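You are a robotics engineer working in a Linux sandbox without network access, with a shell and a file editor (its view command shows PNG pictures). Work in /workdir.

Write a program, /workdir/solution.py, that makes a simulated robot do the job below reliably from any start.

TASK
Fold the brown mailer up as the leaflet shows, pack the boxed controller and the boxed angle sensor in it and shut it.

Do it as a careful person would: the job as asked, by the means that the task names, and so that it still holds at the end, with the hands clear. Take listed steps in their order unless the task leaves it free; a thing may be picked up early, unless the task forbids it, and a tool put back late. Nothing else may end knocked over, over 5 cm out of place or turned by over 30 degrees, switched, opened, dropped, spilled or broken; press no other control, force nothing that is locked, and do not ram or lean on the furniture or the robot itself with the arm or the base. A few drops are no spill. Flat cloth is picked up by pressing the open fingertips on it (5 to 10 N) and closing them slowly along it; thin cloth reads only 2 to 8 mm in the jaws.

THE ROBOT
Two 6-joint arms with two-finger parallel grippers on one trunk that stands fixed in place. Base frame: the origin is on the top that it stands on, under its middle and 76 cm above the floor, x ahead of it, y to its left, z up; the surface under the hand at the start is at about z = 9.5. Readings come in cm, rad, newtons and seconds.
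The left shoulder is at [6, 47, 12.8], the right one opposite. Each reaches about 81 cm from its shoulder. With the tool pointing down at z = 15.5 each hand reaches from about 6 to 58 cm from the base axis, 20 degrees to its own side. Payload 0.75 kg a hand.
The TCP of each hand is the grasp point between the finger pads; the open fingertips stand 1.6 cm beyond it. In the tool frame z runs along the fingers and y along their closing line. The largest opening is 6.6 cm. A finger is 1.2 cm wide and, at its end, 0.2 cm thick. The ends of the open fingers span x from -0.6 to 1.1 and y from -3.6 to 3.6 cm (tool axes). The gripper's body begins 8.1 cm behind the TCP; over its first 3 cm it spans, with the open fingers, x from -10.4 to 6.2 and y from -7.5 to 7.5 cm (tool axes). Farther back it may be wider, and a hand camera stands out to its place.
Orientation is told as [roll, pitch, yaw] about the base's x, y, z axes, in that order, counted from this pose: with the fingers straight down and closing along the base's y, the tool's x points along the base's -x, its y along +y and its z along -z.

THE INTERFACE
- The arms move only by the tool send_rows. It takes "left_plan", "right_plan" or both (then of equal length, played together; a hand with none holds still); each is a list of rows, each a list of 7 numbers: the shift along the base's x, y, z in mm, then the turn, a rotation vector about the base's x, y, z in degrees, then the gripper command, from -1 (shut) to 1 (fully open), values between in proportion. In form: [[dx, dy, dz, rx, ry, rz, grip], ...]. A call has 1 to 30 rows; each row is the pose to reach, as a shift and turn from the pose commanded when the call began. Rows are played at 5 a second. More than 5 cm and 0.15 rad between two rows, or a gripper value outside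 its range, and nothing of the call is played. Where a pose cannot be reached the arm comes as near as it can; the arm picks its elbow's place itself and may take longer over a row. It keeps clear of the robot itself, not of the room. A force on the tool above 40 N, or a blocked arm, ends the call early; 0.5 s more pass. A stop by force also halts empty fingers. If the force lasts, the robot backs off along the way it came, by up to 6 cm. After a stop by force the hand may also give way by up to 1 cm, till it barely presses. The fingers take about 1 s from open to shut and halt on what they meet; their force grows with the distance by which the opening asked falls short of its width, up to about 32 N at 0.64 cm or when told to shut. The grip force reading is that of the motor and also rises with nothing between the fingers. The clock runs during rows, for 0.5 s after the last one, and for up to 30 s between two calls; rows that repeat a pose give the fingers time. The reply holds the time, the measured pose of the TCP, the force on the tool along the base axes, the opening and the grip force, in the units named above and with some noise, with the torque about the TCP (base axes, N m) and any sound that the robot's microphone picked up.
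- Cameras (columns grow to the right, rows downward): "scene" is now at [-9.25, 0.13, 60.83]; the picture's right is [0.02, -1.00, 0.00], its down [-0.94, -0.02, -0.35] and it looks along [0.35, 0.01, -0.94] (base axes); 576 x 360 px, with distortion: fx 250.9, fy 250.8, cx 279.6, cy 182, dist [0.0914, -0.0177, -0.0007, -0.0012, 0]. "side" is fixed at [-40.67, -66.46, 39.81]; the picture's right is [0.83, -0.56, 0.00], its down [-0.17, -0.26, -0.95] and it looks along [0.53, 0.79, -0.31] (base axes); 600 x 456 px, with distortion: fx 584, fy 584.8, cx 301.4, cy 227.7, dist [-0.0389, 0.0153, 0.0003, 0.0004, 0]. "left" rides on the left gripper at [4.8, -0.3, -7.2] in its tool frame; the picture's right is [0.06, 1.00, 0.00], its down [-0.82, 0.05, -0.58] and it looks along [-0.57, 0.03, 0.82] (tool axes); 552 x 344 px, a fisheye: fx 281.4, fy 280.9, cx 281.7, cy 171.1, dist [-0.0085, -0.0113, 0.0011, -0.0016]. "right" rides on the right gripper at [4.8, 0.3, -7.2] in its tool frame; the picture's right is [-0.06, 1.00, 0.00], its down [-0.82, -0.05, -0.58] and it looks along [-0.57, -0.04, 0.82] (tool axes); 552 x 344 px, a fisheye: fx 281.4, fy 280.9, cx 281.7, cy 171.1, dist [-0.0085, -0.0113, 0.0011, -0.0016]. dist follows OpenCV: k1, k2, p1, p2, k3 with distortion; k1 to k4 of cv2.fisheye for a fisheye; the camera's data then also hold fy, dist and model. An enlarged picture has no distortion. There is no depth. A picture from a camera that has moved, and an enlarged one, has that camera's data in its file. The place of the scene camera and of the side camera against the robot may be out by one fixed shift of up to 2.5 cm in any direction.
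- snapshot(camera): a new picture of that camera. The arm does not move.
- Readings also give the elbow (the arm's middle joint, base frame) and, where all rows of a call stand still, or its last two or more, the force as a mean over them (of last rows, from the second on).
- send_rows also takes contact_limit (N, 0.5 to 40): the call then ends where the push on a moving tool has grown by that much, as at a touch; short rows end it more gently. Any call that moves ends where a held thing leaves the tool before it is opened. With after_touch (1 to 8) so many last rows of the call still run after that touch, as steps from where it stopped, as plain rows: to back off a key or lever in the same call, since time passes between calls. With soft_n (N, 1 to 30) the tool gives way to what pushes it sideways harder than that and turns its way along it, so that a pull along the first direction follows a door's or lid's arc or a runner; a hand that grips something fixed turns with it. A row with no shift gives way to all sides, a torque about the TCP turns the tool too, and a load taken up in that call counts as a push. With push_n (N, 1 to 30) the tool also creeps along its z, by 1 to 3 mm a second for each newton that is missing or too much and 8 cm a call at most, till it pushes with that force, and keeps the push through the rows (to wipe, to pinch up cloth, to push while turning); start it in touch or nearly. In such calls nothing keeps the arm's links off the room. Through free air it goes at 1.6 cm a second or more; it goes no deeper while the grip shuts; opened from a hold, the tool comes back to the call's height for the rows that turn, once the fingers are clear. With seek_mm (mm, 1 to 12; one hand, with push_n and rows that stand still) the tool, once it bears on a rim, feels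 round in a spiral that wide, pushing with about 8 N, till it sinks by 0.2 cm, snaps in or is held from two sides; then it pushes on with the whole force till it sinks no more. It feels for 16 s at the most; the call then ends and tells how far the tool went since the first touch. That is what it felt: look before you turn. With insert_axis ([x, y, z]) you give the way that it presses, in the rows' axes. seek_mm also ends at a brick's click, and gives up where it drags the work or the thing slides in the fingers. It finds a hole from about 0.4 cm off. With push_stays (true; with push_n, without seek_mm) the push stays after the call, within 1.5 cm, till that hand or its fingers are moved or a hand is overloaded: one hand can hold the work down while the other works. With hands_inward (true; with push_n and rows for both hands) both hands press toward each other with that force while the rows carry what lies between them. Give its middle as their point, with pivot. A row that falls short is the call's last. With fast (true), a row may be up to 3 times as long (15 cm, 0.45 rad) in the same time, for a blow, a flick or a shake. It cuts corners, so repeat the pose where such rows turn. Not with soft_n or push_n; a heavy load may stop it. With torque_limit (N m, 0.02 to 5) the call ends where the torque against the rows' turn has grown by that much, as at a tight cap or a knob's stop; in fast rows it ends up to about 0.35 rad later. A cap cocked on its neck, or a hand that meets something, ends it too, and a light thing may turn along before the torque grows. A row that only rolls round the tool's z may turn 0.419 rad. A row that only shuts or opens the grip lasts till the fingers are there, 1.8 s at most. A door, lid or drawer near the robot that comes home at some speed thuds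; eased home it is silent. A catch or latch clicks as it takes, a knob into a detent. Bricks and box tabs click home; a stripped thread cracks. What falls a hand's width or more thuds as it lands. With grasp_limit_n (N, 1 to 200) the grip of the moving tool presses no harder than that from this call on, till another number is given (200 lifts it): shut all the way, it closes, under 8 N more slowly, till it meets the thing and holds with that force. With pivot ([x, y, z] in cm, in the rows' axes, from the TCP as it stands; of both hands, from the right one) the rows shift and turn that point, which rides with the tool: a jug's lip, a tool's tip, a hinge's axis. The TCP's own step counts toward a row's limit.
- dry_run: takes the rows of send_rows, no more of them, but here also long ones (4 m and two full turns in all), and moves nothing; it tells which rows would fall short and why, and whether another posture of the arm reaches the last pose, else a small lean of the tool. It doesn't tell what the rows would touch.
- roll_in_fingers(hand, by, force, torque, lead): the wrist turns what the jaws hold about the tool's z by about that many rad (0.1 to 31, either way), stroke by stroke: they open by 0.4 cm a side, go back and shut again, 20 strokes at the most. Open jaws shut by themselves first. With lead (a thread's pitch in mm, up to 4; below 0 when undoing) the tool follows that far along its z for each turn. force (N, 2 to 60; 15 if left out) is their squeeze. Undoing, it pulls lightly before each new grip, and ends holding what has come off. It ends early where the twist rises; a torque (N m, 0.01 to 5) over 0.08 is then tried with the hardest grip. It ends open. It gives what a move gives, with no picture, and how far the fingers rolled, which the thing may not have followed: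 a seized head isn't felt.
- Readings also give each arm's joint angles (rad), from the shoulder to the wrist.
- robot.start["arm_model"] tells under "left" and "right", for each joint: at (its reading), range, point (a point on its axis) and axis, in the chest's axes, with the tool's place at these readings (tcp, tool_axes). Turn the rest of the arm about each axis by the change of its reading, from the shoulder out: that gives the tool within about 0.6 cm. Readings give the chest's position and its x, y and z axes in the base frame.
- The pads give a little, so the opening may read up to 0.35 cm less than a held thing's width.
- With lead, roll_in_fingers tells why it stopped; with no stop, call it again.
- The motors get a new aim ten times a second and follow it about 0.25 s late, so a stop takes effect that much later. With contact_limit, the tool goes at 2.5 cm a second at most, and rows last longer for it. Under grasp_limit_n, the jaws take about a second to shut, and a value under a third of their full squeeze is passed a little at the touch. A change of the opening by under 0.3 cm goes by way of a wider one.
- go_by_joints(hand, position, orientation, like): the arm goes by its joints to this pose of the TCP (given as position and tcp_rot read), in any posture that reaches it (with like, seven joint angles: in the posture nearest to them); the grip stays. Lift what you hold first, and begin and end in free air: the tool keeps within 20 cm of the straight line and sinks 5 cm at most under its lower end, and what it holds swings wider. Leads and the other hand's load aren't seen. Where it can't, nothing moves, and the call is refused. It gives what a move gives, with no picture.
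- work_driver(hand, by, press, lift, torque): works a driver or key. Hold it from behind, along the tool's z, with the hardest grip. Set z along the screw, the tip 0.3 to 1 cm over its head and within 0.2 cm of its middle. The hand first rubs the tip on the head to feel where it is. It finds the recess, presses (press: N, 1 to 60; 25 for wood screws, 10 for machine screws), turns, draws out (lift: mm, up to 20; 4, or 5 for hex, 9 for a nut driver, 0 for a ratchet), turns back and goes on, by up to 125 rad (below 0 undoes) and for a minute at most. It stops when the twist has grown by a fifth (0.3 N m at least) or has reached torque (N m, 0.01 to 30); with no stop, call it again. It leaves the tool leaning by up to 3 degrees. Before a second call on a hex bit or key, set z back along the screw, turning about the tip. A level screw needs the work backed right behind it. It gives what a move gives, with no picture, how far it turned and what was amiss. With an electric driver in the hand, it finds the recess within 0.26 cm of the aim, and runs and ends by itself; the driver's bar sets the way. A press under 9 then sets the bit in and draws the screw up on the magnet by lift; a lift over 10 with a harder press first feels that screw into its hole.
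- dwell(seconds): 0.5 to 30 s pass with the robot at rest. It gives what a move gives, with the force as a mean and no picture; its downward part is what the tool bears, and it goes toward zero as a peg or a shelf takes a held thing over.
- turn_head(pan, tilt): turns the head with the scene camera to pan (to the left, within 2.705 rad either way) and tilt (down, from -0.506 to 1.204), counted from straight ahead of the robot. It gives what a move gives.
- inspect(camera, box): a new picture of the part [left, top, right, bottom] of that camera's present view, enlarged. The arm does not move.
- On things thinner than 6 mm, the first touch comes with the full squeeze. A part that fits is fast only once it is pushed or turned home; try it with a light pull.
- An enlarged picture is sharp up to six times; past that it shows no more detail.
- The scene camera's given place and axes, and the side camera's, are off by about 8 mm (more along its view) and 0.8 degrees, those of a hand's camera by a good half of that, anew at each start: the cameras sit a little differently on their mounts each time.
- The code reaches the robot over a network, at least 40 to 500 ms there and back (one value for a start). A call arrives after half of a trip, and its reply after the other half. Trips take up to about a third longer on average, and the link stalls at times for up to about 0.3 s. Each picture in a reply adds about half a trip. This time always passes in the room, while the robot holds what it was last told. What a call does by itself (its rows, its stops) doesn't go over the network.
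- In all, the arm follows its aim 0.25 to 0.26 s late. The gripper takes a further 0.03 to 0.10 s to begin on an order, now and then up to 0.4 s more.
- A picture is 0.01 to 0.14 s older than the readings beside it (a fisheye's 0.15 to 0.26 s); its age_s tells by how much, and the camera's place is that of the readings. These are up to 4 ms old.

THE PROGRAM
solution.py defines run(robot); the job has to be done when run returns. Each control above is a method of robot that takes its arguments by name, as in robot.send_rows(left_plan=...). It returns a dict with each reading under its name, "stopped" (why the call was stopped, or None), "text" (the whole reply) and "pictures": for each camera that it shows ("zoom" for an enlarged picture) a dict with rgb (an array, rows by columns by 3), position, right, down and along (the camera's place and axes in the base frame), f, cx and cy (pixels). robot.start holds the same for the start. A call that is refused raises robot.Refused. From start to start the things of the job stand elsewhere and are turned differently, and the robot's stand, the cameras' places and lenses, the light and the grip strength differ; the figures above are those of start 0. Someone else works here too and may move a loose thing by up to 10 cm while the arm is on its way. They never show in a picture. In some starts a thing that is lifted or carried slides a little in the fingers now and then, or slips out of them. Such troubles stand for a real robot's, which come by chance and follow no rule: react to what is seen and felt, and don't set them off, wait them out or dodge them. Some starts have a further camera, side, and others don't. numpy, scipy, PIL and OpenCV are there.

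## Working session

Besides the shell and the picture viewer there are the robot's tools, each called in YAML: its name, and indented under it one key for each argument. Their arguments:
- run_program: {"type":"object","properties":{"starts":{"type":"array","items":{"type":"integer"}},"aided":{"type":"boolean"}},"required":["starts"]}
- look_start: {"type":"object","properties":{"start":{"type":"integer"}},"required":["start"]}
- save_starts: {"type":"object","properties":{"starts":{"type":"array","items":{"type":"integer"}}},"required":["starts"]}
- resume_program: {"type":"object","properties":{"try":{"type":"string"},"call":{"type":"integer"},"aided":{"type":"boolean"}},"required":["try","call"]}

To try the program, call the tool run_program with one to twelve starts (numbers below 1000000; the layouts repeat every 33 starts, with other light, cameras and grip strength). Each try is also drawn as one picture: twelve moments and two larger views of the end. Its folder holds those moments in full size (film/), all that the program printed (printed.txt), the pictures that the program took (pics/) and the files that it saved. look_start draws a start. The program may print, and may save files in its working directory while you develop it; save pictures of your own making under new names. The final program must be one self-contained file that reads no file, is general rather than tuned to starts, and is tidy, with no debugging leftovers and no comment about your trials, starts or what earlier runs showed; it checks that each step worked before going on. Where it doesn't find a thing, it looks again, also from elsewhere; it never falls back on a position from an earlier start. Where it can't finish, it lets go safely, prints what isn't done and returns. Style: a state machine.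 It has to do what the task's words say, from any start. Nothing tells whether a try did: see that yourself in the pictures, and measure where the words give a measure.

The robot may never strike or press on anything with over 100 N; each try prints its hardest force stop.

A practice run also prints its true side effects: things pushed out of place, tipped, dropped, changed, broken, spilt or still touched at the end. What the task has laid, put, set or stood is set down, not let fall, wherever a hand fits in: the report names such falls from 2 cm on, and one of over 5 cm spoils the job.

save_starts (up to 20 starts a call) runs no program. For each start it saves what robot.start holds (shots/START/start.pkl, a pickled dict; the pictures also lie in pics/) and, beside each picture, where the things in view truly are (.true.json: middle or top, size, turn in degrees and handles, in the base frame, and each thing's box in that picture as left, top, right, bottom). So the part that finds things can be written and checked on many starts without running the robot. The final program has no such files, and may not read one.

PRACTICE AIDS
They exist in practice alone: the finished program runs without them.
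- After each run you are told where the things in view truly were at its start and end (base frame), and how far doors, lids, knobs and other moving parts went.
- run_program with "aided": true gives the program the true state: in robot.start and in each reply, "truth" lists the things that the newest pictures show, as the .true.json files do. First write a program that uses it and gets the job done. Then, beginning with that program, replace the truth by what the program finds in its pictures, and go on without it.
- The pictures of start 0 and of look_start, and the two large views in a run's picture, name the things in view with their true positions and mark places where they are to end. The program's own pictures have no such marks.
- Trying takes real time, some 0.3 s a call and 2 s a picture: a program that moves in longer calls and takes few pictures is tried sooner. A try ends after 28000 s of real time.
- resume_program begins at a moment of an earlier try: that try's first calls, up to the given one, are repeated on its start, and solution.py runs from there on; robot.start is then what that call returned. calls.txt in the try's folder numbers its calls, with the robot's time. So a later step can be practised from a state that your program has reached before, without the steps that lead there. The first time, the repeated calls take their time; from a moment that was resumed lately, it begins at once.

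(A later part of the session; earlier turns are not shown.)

```bash
cd /workdir; cat src/e_job.py; cat src/z_run.py
```

```text
# ---------------------------------------------------------------- the job

HIGH = 24.0
SHUT = -0.7
PARKED = {'left': Pose(vec(19, 31, HIGH), tool_axes(-Z, -Y), OPEN), 'right': Pose(vec(14, -10, 22), tool_axes(-Z, X), OPEN)}
SURVEY = {'left': ((0, 0, -90), (-10, 35, 180), (-20, 35, 60), (0, 0, 0)), 'right': ((90, 10, 90), (100, 35, 0), (80, 35, 170))}


class Job:
    """The states of the job. Each is a method that does one step, checks it and gives the name of the next state."""

    def __init__(self, robot):
        self.robot = robot
        self.hands = Hands(robot)
        self.eyes = Eyes(robot, self.hands)
        self.mailer = None
        self.edge = None
        self.hold = None
        self.side = None

    def look(self, **how):
        self.mailer = self.eyes.look(self.mailer, **how)
        return self.mailer

    def rise(self, hand):
        self.hands.move(speed=3.5, **{hand: self.above(hand, self.hands[hand].aim)})

    def above(self, hand, pose):
        """The pose lifted clear of the mailer, and straightened or drawn toward the shoulder if the arm needs that."""
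        pose = pose.at_height(max(pose.tip[2], HIGH if hand == 'left' else 14))
        if hand == 'left':
            pose = pose.shifted(max(0, 17 - pose.tip[1], 17 - pose.back(12).tip[1]) * Y)
        for _ in range(40):
            joints = self.hands[hand].joints_for(pose)
            if np.linalg.norm(pose.back(21.6).tip - SHOULDER[hand]) > 58.5:
                pose = pose.shifted(0.5 * SIDES[hand] * -Y)
            elif joints is None or joints[4] > JOINT_HIGH[4] - 0.08:
                pose = pose.turned(turn(2 * unit(np.cross(Z, pose.axes[:, 2]))), pose.tip)
        return pose

    def within_reach(self, hand, pose):
        """The pose, leant about its tip toward the shoulder as far as the arm needs that."""
        for _ in range(30):
            wrist = pose.back(21.6).tip - SHOULDER[hand]
            if np.linalg.norm(wrist) > 59.3:
                pose = pose.turned(turn(unit(np.cross(pose.axes[:, 2], wrist))), pose.tip)
        return pose

    def park(self, hand):
        self.approach(hand, PARKED[hand])

    def wake(self):
        for hand in HANDS:
            self.hands.reset(hand)
        self.hands.move(speed=3.5, **{hand: self.hands[hand].aim.shifted(-7 * X + Z) for hand in HANDS})
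        self.hands.travel(**PARKED)
        self.hands.take(self.robot.turn_head(pan=0.15, tilt=1.2))
        return 'survey'

    def survey(self):
        """Finds the flat blank, and uses it as the target by which to calibrate the cameras and the arms."""
        eyes = self.eyes
        eyes.scene_fix = (np.zeros(3), np.zeros(3))
        wide = eyes.wide()
        blank = search(Mailer((9, 19), -90), wide, 15, 180)
        close = eyes.close(np.array([blank.at(u, v) for u, v in ((22, 6), (22, -6), (-22, 6), (-22, -6), (0, 28), (0, -13))]))
        placed, _, agree, share = eyes.place_camera(blank, close, blank.origin, [np.zeros(3)])
        if share < 0.7 or agree < 150:
            raise Failed('the flat blank is not to be found')
        shots, shifts, middle = [], {hand: [] for hand in HANDS}, blank.at(0, 4) * [1, 1, 0]
        for hand in HANDS:
            for toward, tilt, bulk in SURVEY[hand]:
                self.hands.travel(**{hand: self.viewpoint(hand, middle, tool_axes(slant(toward, tilt), level(bulk)))})
                arm, given = self.hands[hand], eyes.snapshot(hand)
                shift = mount_shift(given, *forward(hand, arm.joints))
                shifts[hand] += [] if shift is None else [shift]
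                pose = arm.pose
                guess = eyes.mounted(hand, given, arm.joints, arm.zero, eyes.mount[hand])
                seen, covariance, agree, share = eyes.place_camera(blank, guess, pose.tip, [a * pose.axes[:, 2] for a in (0, -6, 6)])
                if share > 0.7 and agree > 70:
                    weight = np.linalg.cholesky(np.linalg.inv(covariance + np.diag([0.06] * 3 + [0.25] * 3) ** 2)).T
                    shots.append((hand, arm.joints, given, seen, pose.tip, weight))
            self.park(hand)
        if min(sum(shot[0] == hand for shot in shots) for hand in HANDS) < 2:
            raise Failed('the hands did not get a good view of the blank')
        self.mailer = before = eyes.solve(blank, (close, placed), shots, shifts)
        if np.linalg.norm(self.look().origin - before.origin) > 0.4:
            raise Failed('the blank was moved meanwhile')
        self.edge = table_edge(eyes.wide())
        return 'bring_to_edge'

    def viewpoint(self, hand, target, axes):
        """A pose within reach from which the hand's camera looks at the target, or as near to it as may be."""
        sight = axes @ unit(vec(-0.45, 0, 0.9))
        tip = target + 13 * sight / sight[2]
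        tip[:2] = np.clip(tip[:2], (-8, 14), (22, 28)) if hand == 'left' else np.clip(tip[:2], (12, -5), (17, 14))
        pose = Pose(tip, axes, OPEN)
        while np.linalg.norm(pose.back(21.6).tip - SHOULDER[hand]) > 57:
            pose = pose.shifted(-Y)
        return pose

    # ---- holding the mailer

    def approach(self, hand, pose):
        """Goes over the mailer to a pose beside or above it."""
        self.rise(hand)
        route = self.hands.swing(hand, self.above(hand, pose))
        self.hands.move(speed=5, hold=1, fast=True, **{hand: [self.above(hand, step) for step in route]})

    def wall_pose(self, hand, mailer, name, along, bulk, lean=0, depth=3.0):
        """The pose that holds a standing wall from above, `along` its top from the middle."""
        axes, _ = mailer.frames()[name]
        if name == 'front wall':
            tip, down, run = mailer.on(name, along, -HALF_DEPTH - WALL + depth), axes[:, 1], axes[:, 0]
        else:
            s = SIDES[name.split()[0]]
            tip, down, run = mailer.on(name, s * (SIDE_HINGE + WALL - depth), along, 0.28), -s * axes[:, 0], axes[:, 1]
        return Pose(tip, tool_axes(cos(lean) * down + sin(lean) * run, bulk * run), SHUT)

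    def take_hold(self, hand, name, along, bulk, lean=0, depth=3.0):
        def pose():
            return self.wall_pose(hand, self.mailer, name, along, bulk, lean, depth)

        def over():
            return self.within_reach(hand, pose().back(5).opened(3.6))

        self.approach(hand, over())
        self.look()
        self.hands.move(**{hand: [over(), pose().opened(3.6)]})
        self.hands.move(hold=2, free=False, **{hand: pose()})
        self.note_hold(hand, name)

    def note_hold(self, hand, name):
        SHOW('hold', hand)
        if self.hands[hand].width < 0.07:
            raise Failed(f'the {hand} hand has not got the {name}')
        axes, origin = self.mailer.frames()[name]
        pose = self.hands[hand].pose
        self.hands.holder = hand
        self.hold = (hand, name, Pose((pose.tip - origin) @ axes, axes.T @ pose.axes, SHUT))

    def holding(self, mailer):
        """Where the holding hand must be for the mailer to lie like this."""
        _, name, local = self.hold
        axes, origin = mailer.frames()[name]
        return Pose(origin + axes @ local.tip, axes @ local.axes, SHUT)

    def carry(self, path, speed=2.0):
        self.hands.move(speed=speed, free=False, **{self.hold[0]: [self.holding(mailer) for mailer in path]})
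        self.mailer = path[-1]

    def slide(self, *stations):
        """Slides the held mailer through stations (x, y, yaw, fold of the front wall), turning as the yaws count."""
        def lying(station, lift):
            return self.mailer.placed(*station[:3], lift).folded({'front wall': station[3]})

        first = stations[0][2]
        path, here = [], vec(*self.mailer.origin[:2], first + wrap(self.mailer.yaw - first), self.mailer.fold['front wall'])
        for station in stations:
            station = np.r_[station, here[len(station):]]
            count = int(abs(station - here)[2:].max() / 5) + 1
            path += [lying(here + (station - here) * k / count, 0.15) for k in range(count + 1)]
            here = station
        self.carry(path + [lying(here, 0)])

    def let_go(self):
        hand = self.hold[0]
        arm = self.hands[hand]
        pose = arm.aim.shifted(max(0, arm.pose.tip[2] - arm.aim.tip[2]) * Z)
        self.hands.holder = self.hold = None
        clear = self.within_reach(hand, pose.opened(4.4).back(5.5))
        self.hands.move(free=False, **{hand: [pose, pose.opened(1.2), pose.opened(2), pose.opened(4.4), clear]})
        self.rise(hand)

    def pressing(self, hand, pose, depth):
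        """The aim at which the soft arm presses straight down at this pose, giving by that much."""
        return pose.shifted(depth * (0.45 * unit((SHOULDER[hand] - pose.tip) * [1, 1, 0]) - Z))

    def press(self, hand, pose, depth):
        """Comes down on card that lies on the table until the arm gives by about that much."""
        arm = self.hands[hand]
        self.hands.move(**{hand: pose.shifted(1.2 * Z)})
        for _ in range(4):
            self.hands.move(speed=0.5, free=False, hold=1, **{hand: pose.shifted(-depth * Z)})
            SHOW('press', hand)
            if arm.pose.tip[2] - arm.aim.tip[2] > 0.55 * depth:
                return
            pose = pose.shifted(-0.15 * Z)
        raise Failed(f'the {hand} hand felt nothing under it')

    # ---- front and back wall

    def front_grip(self):
        return -3.0 if self.mailer.yaw > -90 else 3.0

    def way_to_edge(self):
        return vec(self.edge, 20, CARD / 2) - self.mailer.at(self.front_grip(), -6.4)

    def bring_to_edge(self):
        """Drags the blank under a fingertip until its front wall juts over the table's edge."""
        way = self.way_to_edge()
        if abs(way[0]) < 1.2 * abs(sin(self.mailer.yaw)) and abs(way[1]) < 3:
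            return 'fold_front'
        axes = tool_axes(-Z, -Y)
        self.approach('left', Pose(self.mailer.at(0, 3.5, 0.1), axes, SHUT))
        self.look()
        self.press('left', Pose(self.mailer.at(0, 3.5, 0.1), axes, SHUT), 0.25)
        way = self.way_to_edge()
        end = self.hands['left'].aim.shifted(way + 0.5 * unit(way))
        self.hands.move(speed=1.2, free=False, hold=1, left=end)
        SHOW('dragged', 'left')
        self.mailer = self.mailer.placed(*(self.mailer.origin + way)[:2], self.mailer.yaw)
        self.hands.move(free=False, left=end.shifted(-0.5 * unit(way) + 2 * Z))
        self.rise('left')
        self.look()
        return 'bring_to_edge'

    def fold_front(self):
        """Takes the overhanging front wall, creases it well past upright and swings the lid end over the edge."""
        u = self.front_grip()

        def grip():
            return self.wall_pose('left', self.mailer.folded({'front wall': 45}), 'front wall', u, 1)

        def beside(v):
            return Pose(self.mailer.at(u, v, 0.2), grip().axes, OPEN)

        self.approach('left', beside(-10.8))
        self.look()
        if abs(self.way_to_edge()[0]) > 1.8:
            return 'bring_to_edge'
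        self.hands.move(left=[beside(-10.8).shifted(6 * Z), beside(-10.8)])
        self.hands.move(speed=1, free=False, hold=3, left=[beside(-7.1), grip().opened(0.8), grip()])
        self.mailer = self.mailer.folded({'front wall': 45})
        self.note_hold('left', 'front wall')
        flat = self.mailer.placed(*self.mailer.origin[:2], self.mailer.yaw, 0.6)
        self.carry([flat.folded({'front wall': angle}) for angle in range(45, 91, 5)])
        self.look(loose={'front wall': 4}, held=True)
        self.note_hold('left', 'front wall')
        self.slide((3, 19.5, -90), (3, 19.5, -90, 141), (3, 19.5, -90, 100), (3, 19.5, 30), (min(9.5, self.edge + 22), 22.5, 90, 72))
        self.let_go()
        self.look(loose={'front wall': 15})
        return 'fold_back'

    def fold_back(self):
        """The right hand pins a side flap; the left one swings the lid over and presses the back wall's crease in."""
        def pin():
            return Pose(self.mailer.at(-16.5, 1.5, 0.2), tool_axes(slant(145, 38), level(55)), SHUT)

        def behind(angle, v, tilt):
            ahead = self.mailer.yaw - 90
            tip = self.mailer.folded({'back wall': angle}).on('back wall', -3, v, -0.5)
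            return Pose(tip, tool_axes(slant(ahead, tilt), level(ahead)), SHUT)

        def at_lid(angle):
            return behind(angle, 24, np.interp(angle, (70, 140), (45, 10)))

        def at_wall(angle):
            return behind(angle, 10.2, np.interp(angle, (95, 140), (55, 10)))

        first = self.mailer.fold['back wall'] - 11

        def outside():
            return behind(first, 28.5, 45) if first < 20 else at_lid(first - 8)

        self.approach('left', outside())
        self.approach('right', pin())
        self.look()
        self.press('right', pin(), 0.9)
        self.hands.move(speed=3.5, left=[outside().shifted(self.mailer.along(0, 1, 7)), outside()])
        self.hands.move(speed=1.8, free=False, hold=1, left=[at_lid(angle) for angle in np.r_[first:146:5]])
        self.mailer = self.mailer.folded({'back wall': 136, 'lid': 9})
        self.look(loose={'back wall': 8, 'lid': 8, 'tuck flap': 6})
        self.hands.move(speed=1.2, free=False, left=[at_lid(144), behind(141, 19, 10), behind(140, 14, 10)]
                        + [at_wall(140)])
        self.hands.move(speed=0.3, free=False, left=[at_wall(angle) for angle in (148, 157)])
        SHOW('crease', 'left')
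        depth = 0
        while self.hands['left'].pose.tip[2] > 2.4 and depth < 3 and self.hands['left'].force[2] < 32:
            depth += min(0.5, self.hands['left'].pose.tip[2] - 2.15)
            self.hands.move(speed=0.25, free=False, left=self.pressing('left', at_wall(157), depth))
            SHOW('crease', 'left')
        self.hands.move(speed=1.5, free=False, left=[at_wall(angle) for angle in np.r_[156:84:-8]] + [at_wall(84).back(4)])
        self.hands.move(free=False, right=pin().back(4))
        self.park('right')
        self.hands.move(speed=3.5, left=self.hands['left'].aim.shifted(self.mailer.along(0, 2.5, 0)))
        self.rise('left')
        self.mailer = self.mailer.folded({'back wall': 91, 'lid': 0, 'tuck flap': 0, 'left back ear': -27, 'right back ear': -27})
        self.look(loose={'back wall': 10, 'front wall': 12, 'lid': 5, 'tuck flap': 4, 'left back ear': 12, 'right back ear': 12})
        return 'turn_to_left_side'

    # ---- the side walls

    def turn_to_left_side(self):
        self.take_hold('left', 'front wall', 3, -1)
        rest = self.mailer.fold['front wall']
        self.slide((8.5, 18, 40, 82), (8.8, 15.2, -14))
        self.let_go()
        self.mailer = self.mailer.folded({'front wall': rest})
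        self.side = 'left'
        return 'hold_for_side'

    def hold_for_side(self):
        self.park('left')
        if self.side == 'left':
            self.take_hold('right', 'front wall', 6, 1, -8, 2.5)
            self.slide((9, 16.9, -12, 82))
        else:
            self.take_hold('right', 'left outer wall', -2, -1)
            self.slide((10.5, 10.6, 152))
        self.hands.move(speed=0.5, free=False, right=self.pressing('right', self.hands['right'].aim, 1.1))
        SHOW('bear', 'right')
        self.look(loose={'front wall': 5})
        return 'fold_ears'

    def ear_pose(self, wall, angle):
        """The shut hand with its fingertips on an ear's outer face; they climb, so that the ear does not dig in."""
        s, k = SIDES[self.side], 1 if wall == 'back' else -1
        tip = self.mailer.at(s * (EAR_HINGE + 3.1 * cos(angle) + 0.4 * sin(angle)), k * (HALF_DEPTH - 3.1 * sin(angle) + 0.4 * cos(angle)),
                             np.interp(angle, (20, 120), (0.9, 1.7)))
        swing = np.interp(angle, (50, 130), (0, 22 if wall == 'back' else -10))
        fingers = slant(heading(self.mailer.along(-s * cos(swing), sin(swing))), 54)
        return Pose(tip, tool_axes(fingers, self.mailer.along(0, 0.2 * (wall == 'front'), 1)), SHUT)

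    def fold_ears(self):
        away = self.mailer.along(SIDES[self.side] * 4.5, 0, 2.5)
        for wall in ('front', 'back'):
            name = f'{self.side} {wall} ear'
            rest = self.mailer.fold[name]
            start = self.ear_pose(wall, rest - 35)
            start = start.shifted(self.mailer.along(0, max(0, -rest / 40) * (1 if wall == 'back' else -1)))
            if wall == 'front':
                self.approach('left', start.shifted(away))
            self.hands.move(speed=3, left=[start.shifted(away), start])
            self.hands.move(speed=0.8, free=False, hold=1, left=[self.ear_pose(wall, angle) for angle in np.linspace(rest - 15, 168 if wall == 'back' else 163, 13)])
            SHOW('ear', 'left')
            self.hands.move(speed=1.2, free=False, left=[self.ear_pose(wall, angle) for angle in np.r_[140:59:-20]]
                            + [self.ear_pose(wall, 60).shifted(away)])
            self.mailer = self.mailer.folded({name: 82})
            self.look(loose={name: 20, f'{wall} wall': 5}, hands=['left'])
        return 'raise_side'

    def across(self, inner, outer):
        """The pose with its two fingertips at these points (u, w) of the side in hand, leaning away from the lid."""
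        s = SIDES[self.side]
        tilt = np.degrees(np.arctan2(inner[1] - outer[1], outer[0] - inner[0]))
        v, lean = (-1.0, 11) if self.side == 'left' else (0.4, np.interp(tilt, (28, 45), (27, 8)))
        inner, outer = self.mailer.at(s * inner[0], v, inner[1]), self.mailer.at(s * outer[0], v, outer[1])
        fingers = self.mailer.along(-s * sin(tilt) * cos(lean), sin(lean), -cos(tilt) * cos(lean))
        return Pose((inner + outer) / 2, tool_axes(fingers, self.mailer.along(0, s)), np.linalg.norm(inner - outer))

    def raise_side(self):
        """Lifts the mailer a little to get a finger under the side flap, and swings that flap upright."""
        def scoop(u, w):
            return self.across((u - OPEN * cos(45), w + OPEN * sin(45)), (u, w))

        def arc(angle):
            return scoop(SIDE_HINGE + 11 * cos(angle) + 0.1 * sin(angle), 11 * sin(angle) - 0.1 * cos(angle))

        down = self.hands['right'].aim
        self.hands.move(speed=3.5, left=Pose(scoop(23, 10).tip, self.hands['left'].aim.axes, SHUT))
        self.hands.travel(left=scoop(23, 10))
        self.hands.move(speed=3.5, left=scoop(23, 0.9))
        tipped = down.turned(turn(self.mailer.along(0, -8)), self.mailer.at(-SIDE_HINGE, 0)).shifted(2.6 * Z)
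        self.hands.move(speed=1, free=False, right=down.shifted(5 * Z) if self.side == 'left' else tipped)
        self.hands.move(speed=1.5, free=False, left=[scoop(19.3, 0.9), scoop(19.1, 2.2)])
        self.hands.move(speed=1, free=False, right=down)
        self.hands.move(speed=1.5, free=False, left=[arc(angle) for angle in np.r_[15:104:8]])
        SHOW('up')
        self.hands.move(speed=2, free=False, left=[arc(angle) for angle in np.r_[85:34:-10]] + [arc(35).back(5)])
        self.mailer = self.mailer.folded({f'{self.side} outer wall': 42})
        self.look(loose={f'{self.side} outer wall': 20, 'back wall': 6}, hands=['left'])
        return 'straighten_back' if self.side == 'left' else 'roll_side'

    def straighten_back(self):
        """Nudges the lid forward by its wing, for a back wall that leans outward lifts its ear into the roll's way."""
        axes, v = self.hands['left'].aim.axes, 7.6

        def at(u, v, w):
            return Pose(self.mailer.at(u, v, w), axes, SHUT)

        if self.mailer.fold['back wall'] < 85:
            self.hands.move(speed=3, left=[at(-17, 0, 13), at(-16, 10.5, 13), at(-10.5, 10.5, 11)])
            for _ in range(5):
                self.hands.move(speed=0.8, free=False, left=[at(-10.5, v, 11), at(-10.5, 10.5, 11)])
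                self.mailer = self.mailer.folded({'back wall': 85})
                angle = self.look(loose={'back wall': 6, 'left outer wall': 12}).fold['back wall']
                if angle > 85.5:
                    break
                v -= (87.5 - angle) / 3.3
            self.hands.move(speed=3, left=[at(-16, 10.5, 13), at(-19, 2, 13)])
        return 'roll_side'

    def roll_side(self):
        """One finger rolls the flap over the ears and leads its edge home, while the other backs the outer wall."""
        side, s = self.side, SIDES[self.side]

        def finger(outer, top, inner, reach=18.4):
            fold = {f'{side} outer wall': outer, f'{side} wall top': top, f'{side} inner wall': inner}
            local = (self.mailer.folded(fold).on(f'{side} inner wall', s * reach, 0, -0.2) - self.mailer.origin) @ self.mailer.axes
            return vec(s * local[0], local[2])

        def push(outer, top, inner, tilt, opening):
            point = finger(outer, top, inner)
            return self.across(point, point + opening * vec(cos(tilt), -sin(tilt)))

        def straddle(inner, reach, height):
            return self.across(finger(90, 90, inner, reach), (SIDE_HINGE + 0.15, height))

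        def pinch(u, w):
            return self.across((u, w), (SIDE_HINGE + 0.15, w + 0.08 * (SIDE_HINGE + 0.15 - u)))

        first = max(6, self.mailer.fold[f'{side} outer wall'] - 16)
        start = push(first, 0, 0, 45, 0.3)
        self.hands.move(left=[start.shifted(self.mailer.along(s * 5.5 * cos(first), 0, 4.5 * sin(first))), start])
        self.hands.move(speed=1, free=False, left=[push(angle, 0, 0, 45, 0.3) for angle in np.linspace(first, 82, 6)[1:]])
        if side == 'left':
            upright = turn((self.mailer.fold['front wall'] - 91) * self.mailer.along(1, 0))
            self.hands.move(speed=0.5, free=False, right=self.hands['right'].aim.turned(upright, self.mailer.at(0, -HALF_DEPTH, -1.1)))
        path = [push(92, 5, 5, 45, 1.5), push(92, 30, 6, 45, 3), push(92, 55, 7, 42, 4.5), push(92, 80, 8, 36, 5.6)]
        self.hands.move(speed=1, free=False, left=path + [straddle(10, 18.4, 3.2)])
        if side == 'right':
            self.let_go()
            self.park('right')
        path = [straddle(25, 19, 3), straddle(40, 19.6, 2.4), straddle(55, 20, 1.7)]
        path += [pinch(*point) for point in ((5.2, 1.4), (5.8, 1.5), (6.3, 1.9), (6.8, 2.4), (7.3, 2.8))]
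        squeezed = pinch(7.7, 2.8).opened(0.55)
        self.hands.heard = ''
        self.hands.move(speed=1, free=False, hold=2, left=path + [squeezed])
        SHOW('squeezed'); PEEK(self, 'squeezed', 'scene', 'left')
        self.hands.move(speed=0.5, free=False, hold=1, left=self.pressing('left', squeezed, 1.5))
        SHOW('dragged', 'left'); PEEK(self, 'dragged', 'scene', 'left')
        self.mailer = self.mailer.folded({f'{side} {part}': 90 for part in ('outer wall', 'wall top', 'inner wall', 'front ear', 'back ear')})
        self.mailer = self.mailer.folded({'front wall': 87})
        return 'lock_side'

    def lock_side(self):
        """Presses on the wall's top until its tab clicks into the floor, and takes hold of that wall."""
        arm = self.hands['left']
        held = arm.pose.opened(SHUT)
        top = held.at_height(CARD / 2 + WALL + 0.1).shifted(self.mailer.along(0, -0.6))
        over = top.shifted(1.5 * Z)
        self.hands.move(speed=1.5, free=False, left=[held.opened(0.55), held.opened(1.3), held.opened(3), over.opened(3)])
        self.hands.move(hold=2, left=over)
        for depth in (0.35, 0.6):
            self.hands.move(speed=0.5, free=False, hold=1, left=top.shifted(-depth * Z))
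            SHOW('pressed', 'left')
        self.hands.move(free=False, left=[over, over.back(4)])
        if self.hold:
            self.let_go()
            self.park('right')
        self.rise('left')
        self.look(loose={'front wall': 10, 'back wall': 10})
        return 'turn_to_right_side' if self.side == 'left' else 'turn_to_pack'

    def turn_to_right_side(self):
        self.take_hold('left', 'left outer wall', -1, -1, 6)
        self.slide((9.5, 20.5, -10), (9, 21, 30), (11.5, 20, 70), (10.5, 15, 120), (10.8, 10.4, 153))
        self.let_go()
        self.side = 'right'
        return 'hold_for_side'

    def turn_to_pack(self):
        self.take_hold('left', 'right outer wall', -1, -1, 6)
        self.slide((11, 15, 130), (13, 15, 60), (13, 11, 0))
        self.let_go()
        return 'done'

def run(robot):
    job, state = Job(robot), 'wake'
    while state != 'done':
        state = getattr(job, state)()
```

```bash
cd /workdir; cat src/b_vision.py; cat src/d_eyes.py
```

```text
# ---------------------------------------------------------------- pictures

DARK = np.log(85)


class View:
    """A picture with its camera's lens and place."""

    def __init__(self, picture):
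        self.position = np.array(picture['position'], float)
        self.axes = Rotation.from_matrix(np.array([picture[k] for k in ('right', 'down', 'along')], float).T).as_matrix()
        self.focal = vec(picture['f'], picture.get('fy', picture['f']))
        self.centre = vec(picture['cx'], picture['cy'])
        self.fisheye = picture.get('model') == 'fisheye'
        self.dist = np.array(picture.get('dist', np.zeros(5)), float)
        self.rgb = np.asarray(picture['rgb'])
        self.size = vec(*self.rgb.shape[1::-1])
        red, _, blue = np.moveaxis(np.log(cv2.GaussianBlur(self.rgb.astype(np.float32), (0, 0), 0.6) + 10), 2, 0)
        self.layers = np.dstack([red - blue, blue, red])

    def project(self, points):
        local = (points - self.position) @ self.axes
        k = self.dist
        if self.fisheye:
            radius = np.hypot(local[..., 0], local[..., 1]) + 1e-9
            angle = np.minimum(np.arctan2(radius, local[..., 2]), 1.4)
            flat = local[..., :2] * (angle * np.polyval([*k[::-1], 1], angle ** 2) / radius)[..., None]
        else:
            flat = local[..., :2] / np.maximum(local[..., 2:], 1e-3)
            x, y = flat[..., 0], flat[..., 1]
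            r2 = np.minimum(x * x + y * y, 3)
            scale = np.polyval([k[4], k[1], k[0], 1], r2)
            flat = np.stack([x * scale + 2 * k[2] * x * y + k[3] * (r2 + 2 * x * x),
                             y * scale + 2 * k[3] * x * y + k[2] * (r2 + 2 * y * y)], -1)
        return flat * self.focal + self.centre

    def inside(self, pixels, margin=2):
        return ((pixels > margin) & (pixels < self.size - 1 - margin)).all(-1)

    def sample(self, pixels):
        """Warmth (log red over blue), log blue and log red at a grid of pixels."""
        return cv2.remap(self.layers, pixels.astype(np.float32), None, cv2.INTER_LINEAR, borderMode=cv2.BORDER_REPLICATE)

    def moved(self, shift, rotation_vector, about=None):
        other = copy.copy(self)
        about = self.position if about is None else about
        rotation = turn(rotation_vector)
        other.position, other.axes = about + shift + rotation @ (self.position - about), rotation @ self.axes
        return other


def make_edges(spacing=0.35):
    """Points along the rim of each panel, with the rim's direction, its outward normal and whether it is a crease."""
    rows = []
    for index, (name, (parent, pivot, axis, outline)) in enumerate(PANELS.items()):
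        corners = np.array(outline, float)
        hinges = [(vec(*p), vec(*a), np.array(o) @ vec(*a)) for n, (up, p, a, o) in PANELS.items() if up == name]
        for a, b in zip(corners, np.roll(corners, -1, 0)):
            tangent = unit(b - a)
            normal = vec(tangent[1], -tangent[0])
            normal *= np.sign(normal @ (a - corners.mean(0)))
            if parent and abs(tangent @ axis) > 0.999 and abs((a - pivot) @ normal) < 1e-6:
                continue
            count = max(1, round(np.linalg.norm(b - a) / spacing))
            for t in (np.arange(count) + 0.5) / count:
                p = a + t * (b - a)
                crease = any(abs(tangent @ d) > 0.999 and abs((p - q) @ normal) < 1e-6 and span.min() < p @ d < span.max()
                             for q, d, span in hinges)
                if name != 'front wall' or abs(p[0]) > 1.3:
                    rows.append((index, *p, 0, *tangent, 0, *normal, 0, crease))
    rows = np.array(rows)
    return rows[:, 0].astype(int), rows[:, 1:4], rows[:, 4:7], rows[:, 7:10], rows[:, 10] > 0


def make_bounds():
    """For each panel, the lines that bound it, as rows (a, b, c) with a u + b v + c < 0 inside."""
    bounds = []
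    for _, _, _, outline in PANELS.values():
        corners = np.array(outline, float)
        normals = unit(np.roll(corners, -1, 0) - corners) @ [[0, -1], [1, 0]]
        normals *= np.sign(((corners - corners.mean(0)) * normals).sum(1))[:, None]
        bounds.append(np.c_[normals, -(normals * corners).sum(1)])
    return bounds


EDGE_PANEL, EDGE_POINT, EDGE_TANGENT, EDGE_NORMAL, EDGE_CREASE = make_edges()
BOUNDS = make_bounds()


def stacked_frames(mailer):
    frames = mailer.frames()
    return np.array([frames[n][0] for n in NAMES]), np.array([frames[n][1] for n in NAMES])


def apply(axes, vectors):
    return np.einsum('nij,nj->ni', axes, vectors)


def first_hit(frames, eye, points):
    """How far along each line from the eye (0) through a point (1) the first card lies; infinite if none does."""
    nearest = np.full(len(points), np.inf)
    for axes, origin, bounds in zip(*frames, BOUNDS):
        start, ray = (eye - origin) @ axes, (points - eye) @ axes
        t = -start[2] / np.where(abs(ray[:, 2]) < 1e-9, 1e-9, ray[:, 2])
        hit = ((start[:2] + t[:, None] * ray[:, :2]) @ bounds[:, :2].T + bounds[:, 2]).max(1) < 0.02
        nearest = np.where(hit & (t > 0) & (t < nearest), t, nearest)
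    return nearest


class Outline:
    """The mailer's edges that a view should show, and where the picture has them."""

    def __init__(self, mailer, view, reach):
        frames = stacked_frames(mailer)
        axes = frames[0][EDGE_PANEL]
        points = apply(axes, EDGE_POINT) + frames[1][EDGE_PANEL]
        tangent, normal = apply(axes, EDGE_TANGENT), apply(axes, EDGE_NORMAL)
        distance = np.linalg.norm(points - view.position, axis=1)
        ray = (points - view.position) / distance[:, None]
        across = unit(np.cross(ray, tangent))
        across *= np.where((across * normal).sum(1) < 0, -1, 1)[:, None]
        seen = (1 - first_hit(frames, view.position, points)) * distance < 0.3
        seen &= view.inside(view.project(points)) & (abs((ray * tangent).sum(1)) < 0.9)
        clear = np.ones(len(points), bool)
        for gap in (0.12, 0.3, 0.55):
            clear &= np.isinf(first_hit(frames, view.position, points + gap * across))
        keep = seen & clear
        self.panel = EDGE_PANEL[keep]
        face = np.sign((axes[:, :, 2] * across).sum(1))[:, None]
        self.local = (EDGE_POINT + face * CARD / 2 * Z)[keep]
        points = self.points(frames)
        pixels = view.project(points)
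        step = (view.project(points + 0.05 * across[keep]) - pixels) / 0.05
        self.normal = unit(view.project(points + 0.05 * tangent[keep]) - pixels) @ [[0, -1], [1, 0]]
        self.normal *= np.sign((self.normal * step).sum(1))[:, None]
        self.scale = (self.normal * step).sum(1)
        self.target, self.weight, self.plain = pixels, np.zeros(len(pixels)), np.zeros(len(pixels))
        if len(pixels):
            self.search(view, pixels, reach)

    def points(self, frames):
        return apply(frames[0][self.panel], self.local) + frames[1][self.panel]

    def search(self, view, pixels, reach):
        """Finds the step from warm card to a paler, greyer ground along each edge's normal."""
        pitch = np.maximum(0.6, 0.06 * self.scale)
        count = int(np.ceil((reach * self.scale / pitch).max())) + 6
        steps = np.arange(-count, count + 1)
        grid = pixels[:, None] + (pitch[:, None] * steps)[..., None] * self.normal[:, None]
        warmth, blue, red = np.moveaxis(view.sample(grid), 2, 0)

        def mean(values, first, last):
            return sum(np.roll(values, -k, 1) for k in range(first, last + 1)) / (last - first + 1)

        offset = pitch[:, None] * steps / self.scale[:, None]
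        score = np.minimum(mean(warmth, -5, -2) - mean(warmth, 2, 5), 0.45)
        score *= (mean(blue, 2, 5) > mean(blue, -5, -2) - 0.15) & (abs(steps) < count - 5) & view.inside(grid, 4)
        slope = np.roll(blue - warmth, -1, 1) - np.roll(blue - warmth, 1, 1)
        merit = (score > 0.22) * (score + 0.4 * np.clip(slope, 0, 0.6)) * np.maximum(0, 1 - 0.5 * (offset / reach) ** 2)
        rows, best = np.arange(len(pixels))[:, None], merit.argmax(1)[:, None]
        around = np.clip(best + np.arange(-2, 5), 0, 2 * count)
        rise = np.roll(np.exp(blue), -1, 1) - np.roll(np.exp(blue), 1, 1)
        pull = np.maximum(rise[rows, around], 1) ** 2
        found = (steps[around] * pull).sum(1) / pull.sum(1)
        self.target = pixels + (pitch * found)[:, None] * self.normal
        self.weight = (merit[rows, best][:, 0] > 0.15) * 1.0
        self.plain = np.maximum(self.weight, np.minimum(red[:, count - 5], red[:, count + 5]) > DARK)

    def misfit(self, frames, view):
        """How far (cm) each edge lies from where the picture has it."""
        return ((view.project(self.points(frames)) - self.target) * self.normal).sum(1) / self.scale


def fit(build, spread, reaches=(1.6, 1.0, 0.6, 0.4, 0.3, 0.3)):
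    """Finds the changes x, expected within `spread`, for which the mailer and the views of build(x) agree best.

    Gives x, its covariance, the number of edge points that agree and their share of those in plain view."""
    spread = np.array(spread, float)
    x = np.zeros(len(spread))
    for reach in reaches:
        mailer, views = build(x)
        outlines = [Outline(mailer, view, reach) for view in views]

        def misfit(x):
            mailer, views = build(x)
            frames = stacked_frames(mailer)
            return np.concatenate([o.misfit(frames, v) for o, v in zip(outlines, views)])

        error = misfit(x)
        slopes = np.array([(misfit(x + 0.01 * d) - error) / 0.01 for d in np.eye(len(x))]).T
        found = np.concatenate([o.weight for o in outlines])
        step = np.zeros(len(x))
        for width in (1.0, 0.5, 0.35, 0.25):
            weight = found / (1 + ((error + slopes @ step) / (width * reach)) ** 2) ** 2 / 0.15 ** 2
            normal = (slopes.T * weight) @ slopes + np.diag(spread ** -2)
            step = -np.linalg.solve(normal, (slopes.T * weight) @ error + x / spread ** 2)
        x = x + step
    agree = int((found * (abs(error + slopes @ step) < 0.12)).sum())
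    return x, np.linalg.inv(normal), agree, agree / max(1, sum(o.plain.sum() for o in outlines))


def search(mailer, view, shift, swing):
    """The mailer, moved by up to `shift` and turned by up to `swing` to where it covers most card in a whole view."""
    warmth, _, red = np.moveaxis(view.layers, 2, 0)
    warmth = warmth - np.median(warmth[red > DARK])
    card = np.where((warmth > 0.25) & (warmth < 1.1), 1, np.where(red > DARK, -1, 0)).astype(np.float32)
    card = cv2.GaussianBlur(card, (0, 0), 1.5)
    frames, outline = stacked_frames(mailer), ~EDGE_CREASE & (np.arange(len(EDGE_CREASE)) % 4 == 0)
    points = (apply(frames[0][EDGE_PANEL], EDGE_POINT - 0.9 * EDGE_NORMAL) + frames[1][EDGE_PANEL])[outline]
    steps = np.arange(-shift, shift + 0.1, 1.0)
    shifts = np.array([(x, y, 0) for x in steps for y in steps])
    best = (-np.inf,)
    for angle in np.arange(-swing, swing + 0.1, 5):
        pixels = view.project((points - mailer.origin) @ turn(angle * Z).T + mailer.origin + shifts[:, None])
        scores = cv2.remap(card, pixels.astype(np.float32), None, cv2.INTER_LINEAR).mean(1)
        best = max(best, (scores.max() - 1e-4 * abs(angle), angle, scores.argmax()))
    found = Mailer(mailer.origin + shifts[best[2]], mailer.yaw + best[1])
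    return found.folded(mailer.fold)


def finger_outline():
    """Points and directions along the silhouette of the open fingertips, in the tool's axes."""
    lines = (((1.45, 4.6, -1), (0.92, 3.45, 1.64)), ((0.92, 3.3, 1.64), (-0.08, 3.3, 1.65)), ((-0.08, 3.3, 1.65), (-0.54, 3.3, -1)))
    rows = [(vec(1, s, 1) * (vec(*a) + t * (vec(*b) - a)), s * vec(1, s, 1) * unit(vec(*b) - a))
            for s in (1, -1) for a, b in lines for t in np.linspace(0.15, 0.85, 9)]
    return np.array([r[0] for r in rows]), np.array([r[1] for r in rows])


def mount_shift(view, tcp, axes):
    """How far (tool axes) a hand's camera sits from its given place, told from its own fingers; None if unclear."""
    local, tangent = finger_outline()
    shift = np.zeros(3)

    def pixels(shift):
        return view.project(tcp + (local - shift) @ axes.T)

    for reach in (36, 24, 12, 6, 4):
        here = pixels(shift)
        normal = unit(pixels(shift - 0.05 * tangent) - here) @ [[0, 1], [-1, 0]]
        normal *= np.sign(normal[12, 0] * (view.centre[0] - here[12, 0]))
        steps = np.arange(-reach - 4, reach + 5)
        red = view.sample(here[:, None] + steps[:, None] * normal[:, None])[..., 2]
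        rise = sum(np.roll(red, -k, 1) - np.roll(red, k, 1) for k in (1, 2, 3)) / 3
        merit = np.minimum(rise, 0.8) * (np.roll(red, 3, 1) < DARK + 0.2) * (abs(steps) <= reach) * (1 - 0.4 * (steps / reach) ** 2)
        rows, around = np.arange(len(here))[:, None], np.clip(merit.argmax(1)[:, None] + np.arange(-3, 4), 0, len(steps) - 1)
        pull = np.maximum((np.roll(np.exp(red), -1, 1) - np.roll(np.exp(red), 1, 1))[rows, around], 1) ** 2
        offset, clear = (steps[around] * pull).sum(1) / pull.sum(1), merit.max(1) > 0.3

        def misfit(shift):
            return np.r_[clear * (((pixels(shift) - here) * normal).sum(1) - offset), shift / 0.4]

        shift = least_squares(misfit, shift, loss='cauchy', f_scale=reach / 4).x
    return shift if (clear & (abs(misfit(shift)[:-3]) < 2)).mean() > 0.75 else None


def table_edge(view):
    """The x of the table's near edge: the line along y at which the picture steps most to a brighter grey."""
    x, y = np.meshgrid(np.arange(-20, -2, 0.1), np.r_[-34:-8:0.5, 8:34:0.5])
    warmth, _, red = np.moveaxis(view.sample(view.project(np.stack([x, y, 0 * x], -1))), 2, 0)
    rise = abs(red[:, 8:] - red[:, :-8]) * (abs(warmth[:, 8:] - warmth[:, :-8]) < 0.15)
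    return float(x[0, 4 + np.median(rise, 0).argmax()])

# ---------------------------------------------------------------- seeing and calibrating

JOINT_SPREAD = np.radians([1.6, 0.9, 0.9, 2.5, 2.0, 2.5])


class Eyes:
    """Takes pictures, corrects their cameras' places, and finds the mailer in them."""

    def __init__(self, robot, hands):
        self.robot, self.hands = robot, hands
        self.scene = None
        self.scene_fix = (np.zeros(3), np.zeros(3))
        self.mount = {hand: np.zeros(6) for hand in HANDS}

    def snapshot(self, camera):
        return View(self.robot.snapshot(camera=camera)['pictures'][camera])

    def wide(self):
        self.scene = self.snapshot('scene')
        return self.scene.moved(*self.scene_fix)

    def close(self, points):
        """An enlarged part of the scene camera's view that holds these points."""
        pixels = self.scene.moved(*self.scene_fix).project(points)
        low, high = np.maximum(pixels.min(0) - 14, 0), np.minimum(pixels.max(0) + 14, self.scene.size)
        box = [int(v) for v in (*low, *high)]
        return View(self.robot.inspect(camera='scene', box=box)['pictures']['zoom']).moved(*self.scene_fix)

    def mounted(self, hand, view, joints, zero, mount):
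        (tcp, axes), (true_tcp, true_axes) = forward(hand, joints), forward(hand, joints + zero)
        view = view.moved(axes @ mount[:3], axes @ mount[3:])
        return view.moved(true_tcp - tcp, turn_vector(true_axes @ axes.T), tcp)

    def from_hand(self, hand):
        arm = self.hands[hand]
        return self.mounted(hand, self.snapshot(hand), arm.joints, arm.zero, self.mount[hand])

    def place_camera(self, mailer, view, pivot, starts):
        """Where a camera must be to see the flat blank as it does: the view, its covariance, and the agreement."""
        results = []
        for start in starts:
            first = view.moved(np.zeros(3), start, pivot)
            x, covariance, agree, share = fit(lambda x: (mailer, [first.moved(x[:3], x[3:], pivot)]),
                                              [1.2] * 3 + [4] * 3, (3, 2.2, 1.5, 1, 0.6, 0.4, 0.3))
            results.append((first.moved(x[:3], x[3:], pivot), covariance, agree, share))
        return max(results, key=lambda result: result[2])

    def solve(self, mailer, scene, shots, shifts):
        """Finds each arm's joint zeros and each camera's true place from pictures of the blank lying still."""
        given_scene, placed_scene = scene

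        def unpack(x):
            return x[:3] * [1, 1, 0], x[2] * Z, {hand: x[3 + 12 * i:15 + 12 * i] for i, hand in enumerate(HANDS)}

        def difference(a, b, pivot):
            rotation = a.axes @ b.axes.T
            return np.r_[a.position + rotation @ (pivot - b.position) - pivot, turn_vector(rotation)]

        def misfit(x):
            shift, spin, arms = unpack(x)
            terms = [difference(placed_scene.moved(shift, spin, mailer.origin), given_scene, given_scene.position)
                     / [1.2, 1.2, 1.2, 0.8, 0.8, 0.8]]
            for hand, own in arms.items():
                known = len(shifts[hand]) > 0
                terms += [own[:6] / JOINT_SPREAD, own[9:] / 0.45,
                          (own[6:9] - np.median(shifts[hand], 0)) / 0.07 if known else own[6:9] / 0.4]
            for hand, joints, given, placed, pivot, weight in shots:
                expected = self.mounted(hand, given, joints, arms[hand][:6], arms[hand][6:])
                terms.append(weight @ difference(placed.moved(shift, spin, mailer.origin), expected, pivot))
                terms.append((forward(hand, joints + arms[hand][:6])[0] - forward(hand, joints)[0]) / 0.8)
            return np.concatenate(terms)

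        result = least_squares(misfit, np.zeros(27), loss='soft_l1', f_scale=2, x_scale='jac')
        shift, spin, arms = unpack(result.x)
        for hand, own in arms.items():
            self.hands[hand].calibrate(own[:6])
            self.mount[hand] = own[6:]
        fix = difference(placed_scene.moved(shift, spin, mailer.origin), given_scene, given_scene.position)
        self.scene_fix = (fix[:3], fix[3:])
        return Mailer(mailer.origin + shift, mailer.yaw + spin[2])

    def refine(self, mailer, views, loose, held):
        names = [name for name in mailer.fold if name in loose or 'top' not in name]

        def build(x):
            trial = copy.copy(mailer)
            trial.origin, trial.axes = mailer.origin + x[:3], turn(x[3:6]) @ mailer.axes
            trial.fold = {**mailer.fold, **{name: mailer.fold[name] + d for name, d in zip(names, x[6:])}}
            return trial, views

        spread = [1.5, 1.5, 0.4 if held else 0.02, *[3 if held else 0.1] * 2, 8] + [loose.get(name, 1.5) for name in names]
        x, covariance, agree, share = fit(build, spread, (2.2, 1.6, 1.0, 0.6, 0.4, 0.3))
        found = build(x)[0]
        return found, agree, share

    def look(self, mailer, loose=None, hands=(), held=False):
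        """The mailer as it now is, given how it was expected; `loose` tells by how much which folds may be off."""
        loose = loose or {}
        if not held:
            mailer = Mailer(mailer.origin, mailer.yaw).folded(mailer.fold)
        views = [self.from_hand(hand) for hand in hands]
        for attempt in range(2):
            frames = stacked_frames(mailer)
            close = self.close(apply(frames[0][EDGE_PANEL], EDGE_POINT) + frames[1][EDGE_PANEL])
            found, agree, share = self.refine(mailer, views + [close], loose, held)
            for name in (name for name in loose if loose[name] > 9 and share < 0.85):
                starts = [found.folded({name: mailer.fold[name] + k * loose[name]}) for k in (-1.5, 1.2)]
                found, agree, share = max([(found, agree, share)] + [self.refine(start, views + [close], loose, held) for start in starts],
                                          key=lambda result: result[2])
            if share > 0.6 and agree > 40:
                return found
            mailer = search(mailer, self.wide(), 14, 50)
        raise Failed('the mailer is not to be made out in the pictures')
```

```bash
cd /workdir; cat dev/devtail.py; cat dev/build.py; cat dev/par.sh; ls dev xp runs | head -150
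```

```text
# ======== development harness (not part of the final program)
import pickle, glob, os, time, traceback
np.set_printoptions(precision=2, suppress=True, linewidth=170)
class Tap:
    def __init__(s, r): s.r = r; s.start = r.start; s.Refused = r.Refused; s.t = r.start['time_s']; s.truth = {}; s.n = 0; s.f = open('log.txt', 'w'); s.note(r.start)
    def note(s, rep):
        s.t = rep.get('time_s', s.t)
        if rep.get('truth') and rep.get('pictures'): s.truth.update({t['name']: dict(t, t=s.n) for t in rep['truth'] if 'boxed' in t['name'] or 'mailer' in t['name']})
        ex = [l for l in rep.get('text', '').split('\n') if l and not l.startswith(('left_', 'right_', 'time_s', 'chest', 'head', 'left joints', 'right joints', 'stops so'))]
        if ex and 'left_position' in rep: s.say('TEXT', ex)
    def say(s, *a): print('%.0f #%d' % (s.t, s.n), *a, file=s.f, flush=True)
    def __getattr__(s, k):
        def f(**a):
            s.n += 1; rep = getattr(s.r, k)(**a); s.note(rep); return rep
        return f
def short(n): return ''.join(w[0] for w in n.split()).upper() + ('i' if 'wing' in n else '')
def compare(tap, m, tag, since=0):
    T = {k: v for k, v in tap.truth.items() if v['t'] > since}; t = T.get('brown mailer')
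    o = 'at %s yaw %.1f' % (m.origin, m.yaw) + (' err %s %.1f tilt %s' % (m.origin - t['centre'], wrap(m.yaw - t['yaw']), t['tilt']) if t else '')
    for n, a in m.fold.items():
        b = T.get('brown mailer ' + n, {}).get('now')
        if abs(a) > 4 or (b is not None and abs(b) > 4): o += ' %s %.0f' % (short(n), a) + ('' if b is None else '/%.0f' % b)
    tap.say(tag, o)
def run(robot):
    tap = Tap(robot); job, state = Job(tap), 'wake'; S = {}; t0 = time.time(); G = globals(); os.makedirs('looks', exist_ok=True)
    def pack(): return copy.deepcopy((state, tap.n, {k: v for k, v in job.__dict__.items() if k not in ('robot', 'hands', 'eyes')}, job.hands.arms, {k: v for k, v in job.eyes.__dict__.items() if k not in ('robot', 'hands') and not callable(v)}))
    class P(pickle.Pickler):
        def reducer_override(s, o): return (dict, ([('__c', type(o).__name__), ('d', {k: v for k, v in o.__dict__.items() if k != 'layers'})],)) if type(o).__name__ in ('Mailer', 'Arm', 'Pose', 'View') else NotImplemented
    def thaw(o):
        if isinstance(o, dict) and '__c' in o: x = object.__new__(G[o['__c']]); x.__dict__.update(thaw(o['d'])); return x
        return {k: thaw(v) for k, v in o.items()} if isinstance(o, dict) else type(o)(thaw(v) for v in o) if isinstance(o, (list, tuple)) else o
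    if tap.t > 0.2:
        S = pickle.load(open(RESUME(robot) if callable(RESUME) else '/workdir/runs/%s/state.pkl' % RESUME, 'rb')); k = min(S, key=lambda k: abs(k - tap.t)); S = {a: thaw(b) for a, b in S.items() if a <= k}
        state, tap.n, a, arms, e = copy.deepcopy(S[k]); job.__dict__.update(a); job.hands.arms.update(arms); job.hands.holder = job.hold and job.hold[0]; job.eyes.__dict__.update(e); state = STATE or state
        tap.say('resumed', k, state)
    G['SAY'] = tap.say
    def show(tag, *hs):
        for h in hs or HANDS:
            a = job.hands[h]; tap.say(' ', tag, h[0], 'tip', a.pose.tip, 'err', a.pose.tip - a.aim.tip, 'rot', turn_vector(a.pose.axes @ a.aim.axes.T), 'F', a.force, 'w', a.width)
    G['SHOW'] = show
    refine = job.eyes.refine
    def refined(m, views, *a, **k):
        r = refine(m, views, *a, **k); compare(tap, r[0], '  look %d %.2f' % r[1:3], tap.n - len(views) - 1)
        P(open('looks/%03d.pkl' % tap.n, 'wb')).dump(dict(prior=m, views=views, args=a, found=r[0], truth={k: v for k, v in tap.truth.items() if v['t'] >= tap.n - len(views)})); return r
    job.eyes.refine = refined
    try:
        while state != 'done' and (state != STOP):
            S[tap.t] = pack(); tap.say('STATE', state)
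            if hasattr(type(robot), 'keep'): robot.keep(tap.t, state)
            state = job.step(state) if hasattr(job, 'step') else getattr(job, state)()
        S[tap.t] = pack(); tap.say('END', state, 'cpu %.0f' % (time.time() - t0))
        if hasattr(type(robot), 'keep'): robot.keep(tap.t, state)
    except Exception:
        tb = traceback.format_exc().splitlines(); m = 'EXC %s | %s' % (tb[-1], ' > '.join(l.split('line ')[1].replace(', in ', ':') for l in tb if l.startswith('  File'))); tap.say(m); hasattr(type(robot), 'keep') or print(m)
    finally:
        P(open('state.pkl', 'wb')).dump(S); tap.f.close()
def PEEK(job, tag, *cams):
    tap = job.robot; n = tap.n
    for c in cams or ('scene',): tap.snapshot(camera=c)
    T = {k: v for k, v in tap.truth.items() if v['t'] > n}; t = T.get('brown mailer')
    tap.say('  PEEK', tag, t and (t['centre'], t['yaw'], t['tilt']), ' '.join('%s %.0f' % (short(k[13:]), v['now']) for k, v in T.items() if 'now' in v and abs(v['now']) > 3))
"""build.py [final] [STOP=state] [RESUME=run] [STATE=state] [OUT=path] [X=extra file]"""
import sys,glob
def build(final=False,STOP=None,RESUME=None,STATE=None,OUT='/workdir/solution.py',X=None):
    s='\n'.join(open(f).read() for f in sorted(glob.glob('/workdir/src/*.py')))
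    if final: s=''.join(l for l in s.splitlines(True) if not l.strip().startswith(('SAY(','SHOW(')))
    else: s+=open('/workdir/dev/devtail.py').read()+'STOP=%r; RESUME=%r; STATE=%r\n'%(STOP,RESUME,STATE)+(open(X).read() if X else '')
    open(OUT,'w').write(s)
if __name__=='__main__': build('final' in sys.argv,**dict(a.split('=') for a in sys.argv[1:] if '=' in a))
#!/bin/bash
# par.sh "18 15" args... : replica runs two at a time -> /tmp/oN
S=$1; shift; echo $S | tr ' ' '\n' | OMP_NUM_THREADS=1 OPENBLAS_NUM_THREADS=1 xargs -P2 -I{} sh -c "python3 /workdir/dev/sim.py {} $* > /tmp/o{} 2>&1"
for n in $S; do grep "^start\|near\|EXC\|Error" /tmp/o$n | cut -c1-330; done
dev:
L.py
build.py
cam.py
devtail.py
e.py
ed.py
fake.py
fr.py
geo.py
kin.py
lg.py
lib0.py
lib1.py
lib2.py
lk.py
mont.py
ortho.png
ortho.py
par.sh
sim.py
top.py
tr.py
v.py

runs:
003_start6
004_start1
005_start21
006_start21
007_start6
008_start18
009_start18
010_start18
011_start18
012_start18
013_start18
014_start18
015_start18
016_start18
017_start18
018_start18
019_start18
020_start1
020_start18
020_start21
020_start6
021_start18
021_start6
022_start18
022_start21
022_start6
023_start0
024_start25
024_start6
025_start13
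025_start16
025_start31
026_start1
026_start13
027_start13
028_start13
029_start13
030_start18
030_start6
031_start18
032_start18
032_start6
033_start11
033_start18
033_start6
034_start6
035_start6
036_start6
037_start6
038_start6
039_start6
040_start6
041_start6
042_start6
043_start6
044_start6
045_start6
046_start11
046_start18
046_start6
047_start18
048_start18
049_start11
049_start18
049_start6
050_start11
050_start18
050_start6
051_start11
051_start18
051_start6

xp:
x1.py
x2.py
```

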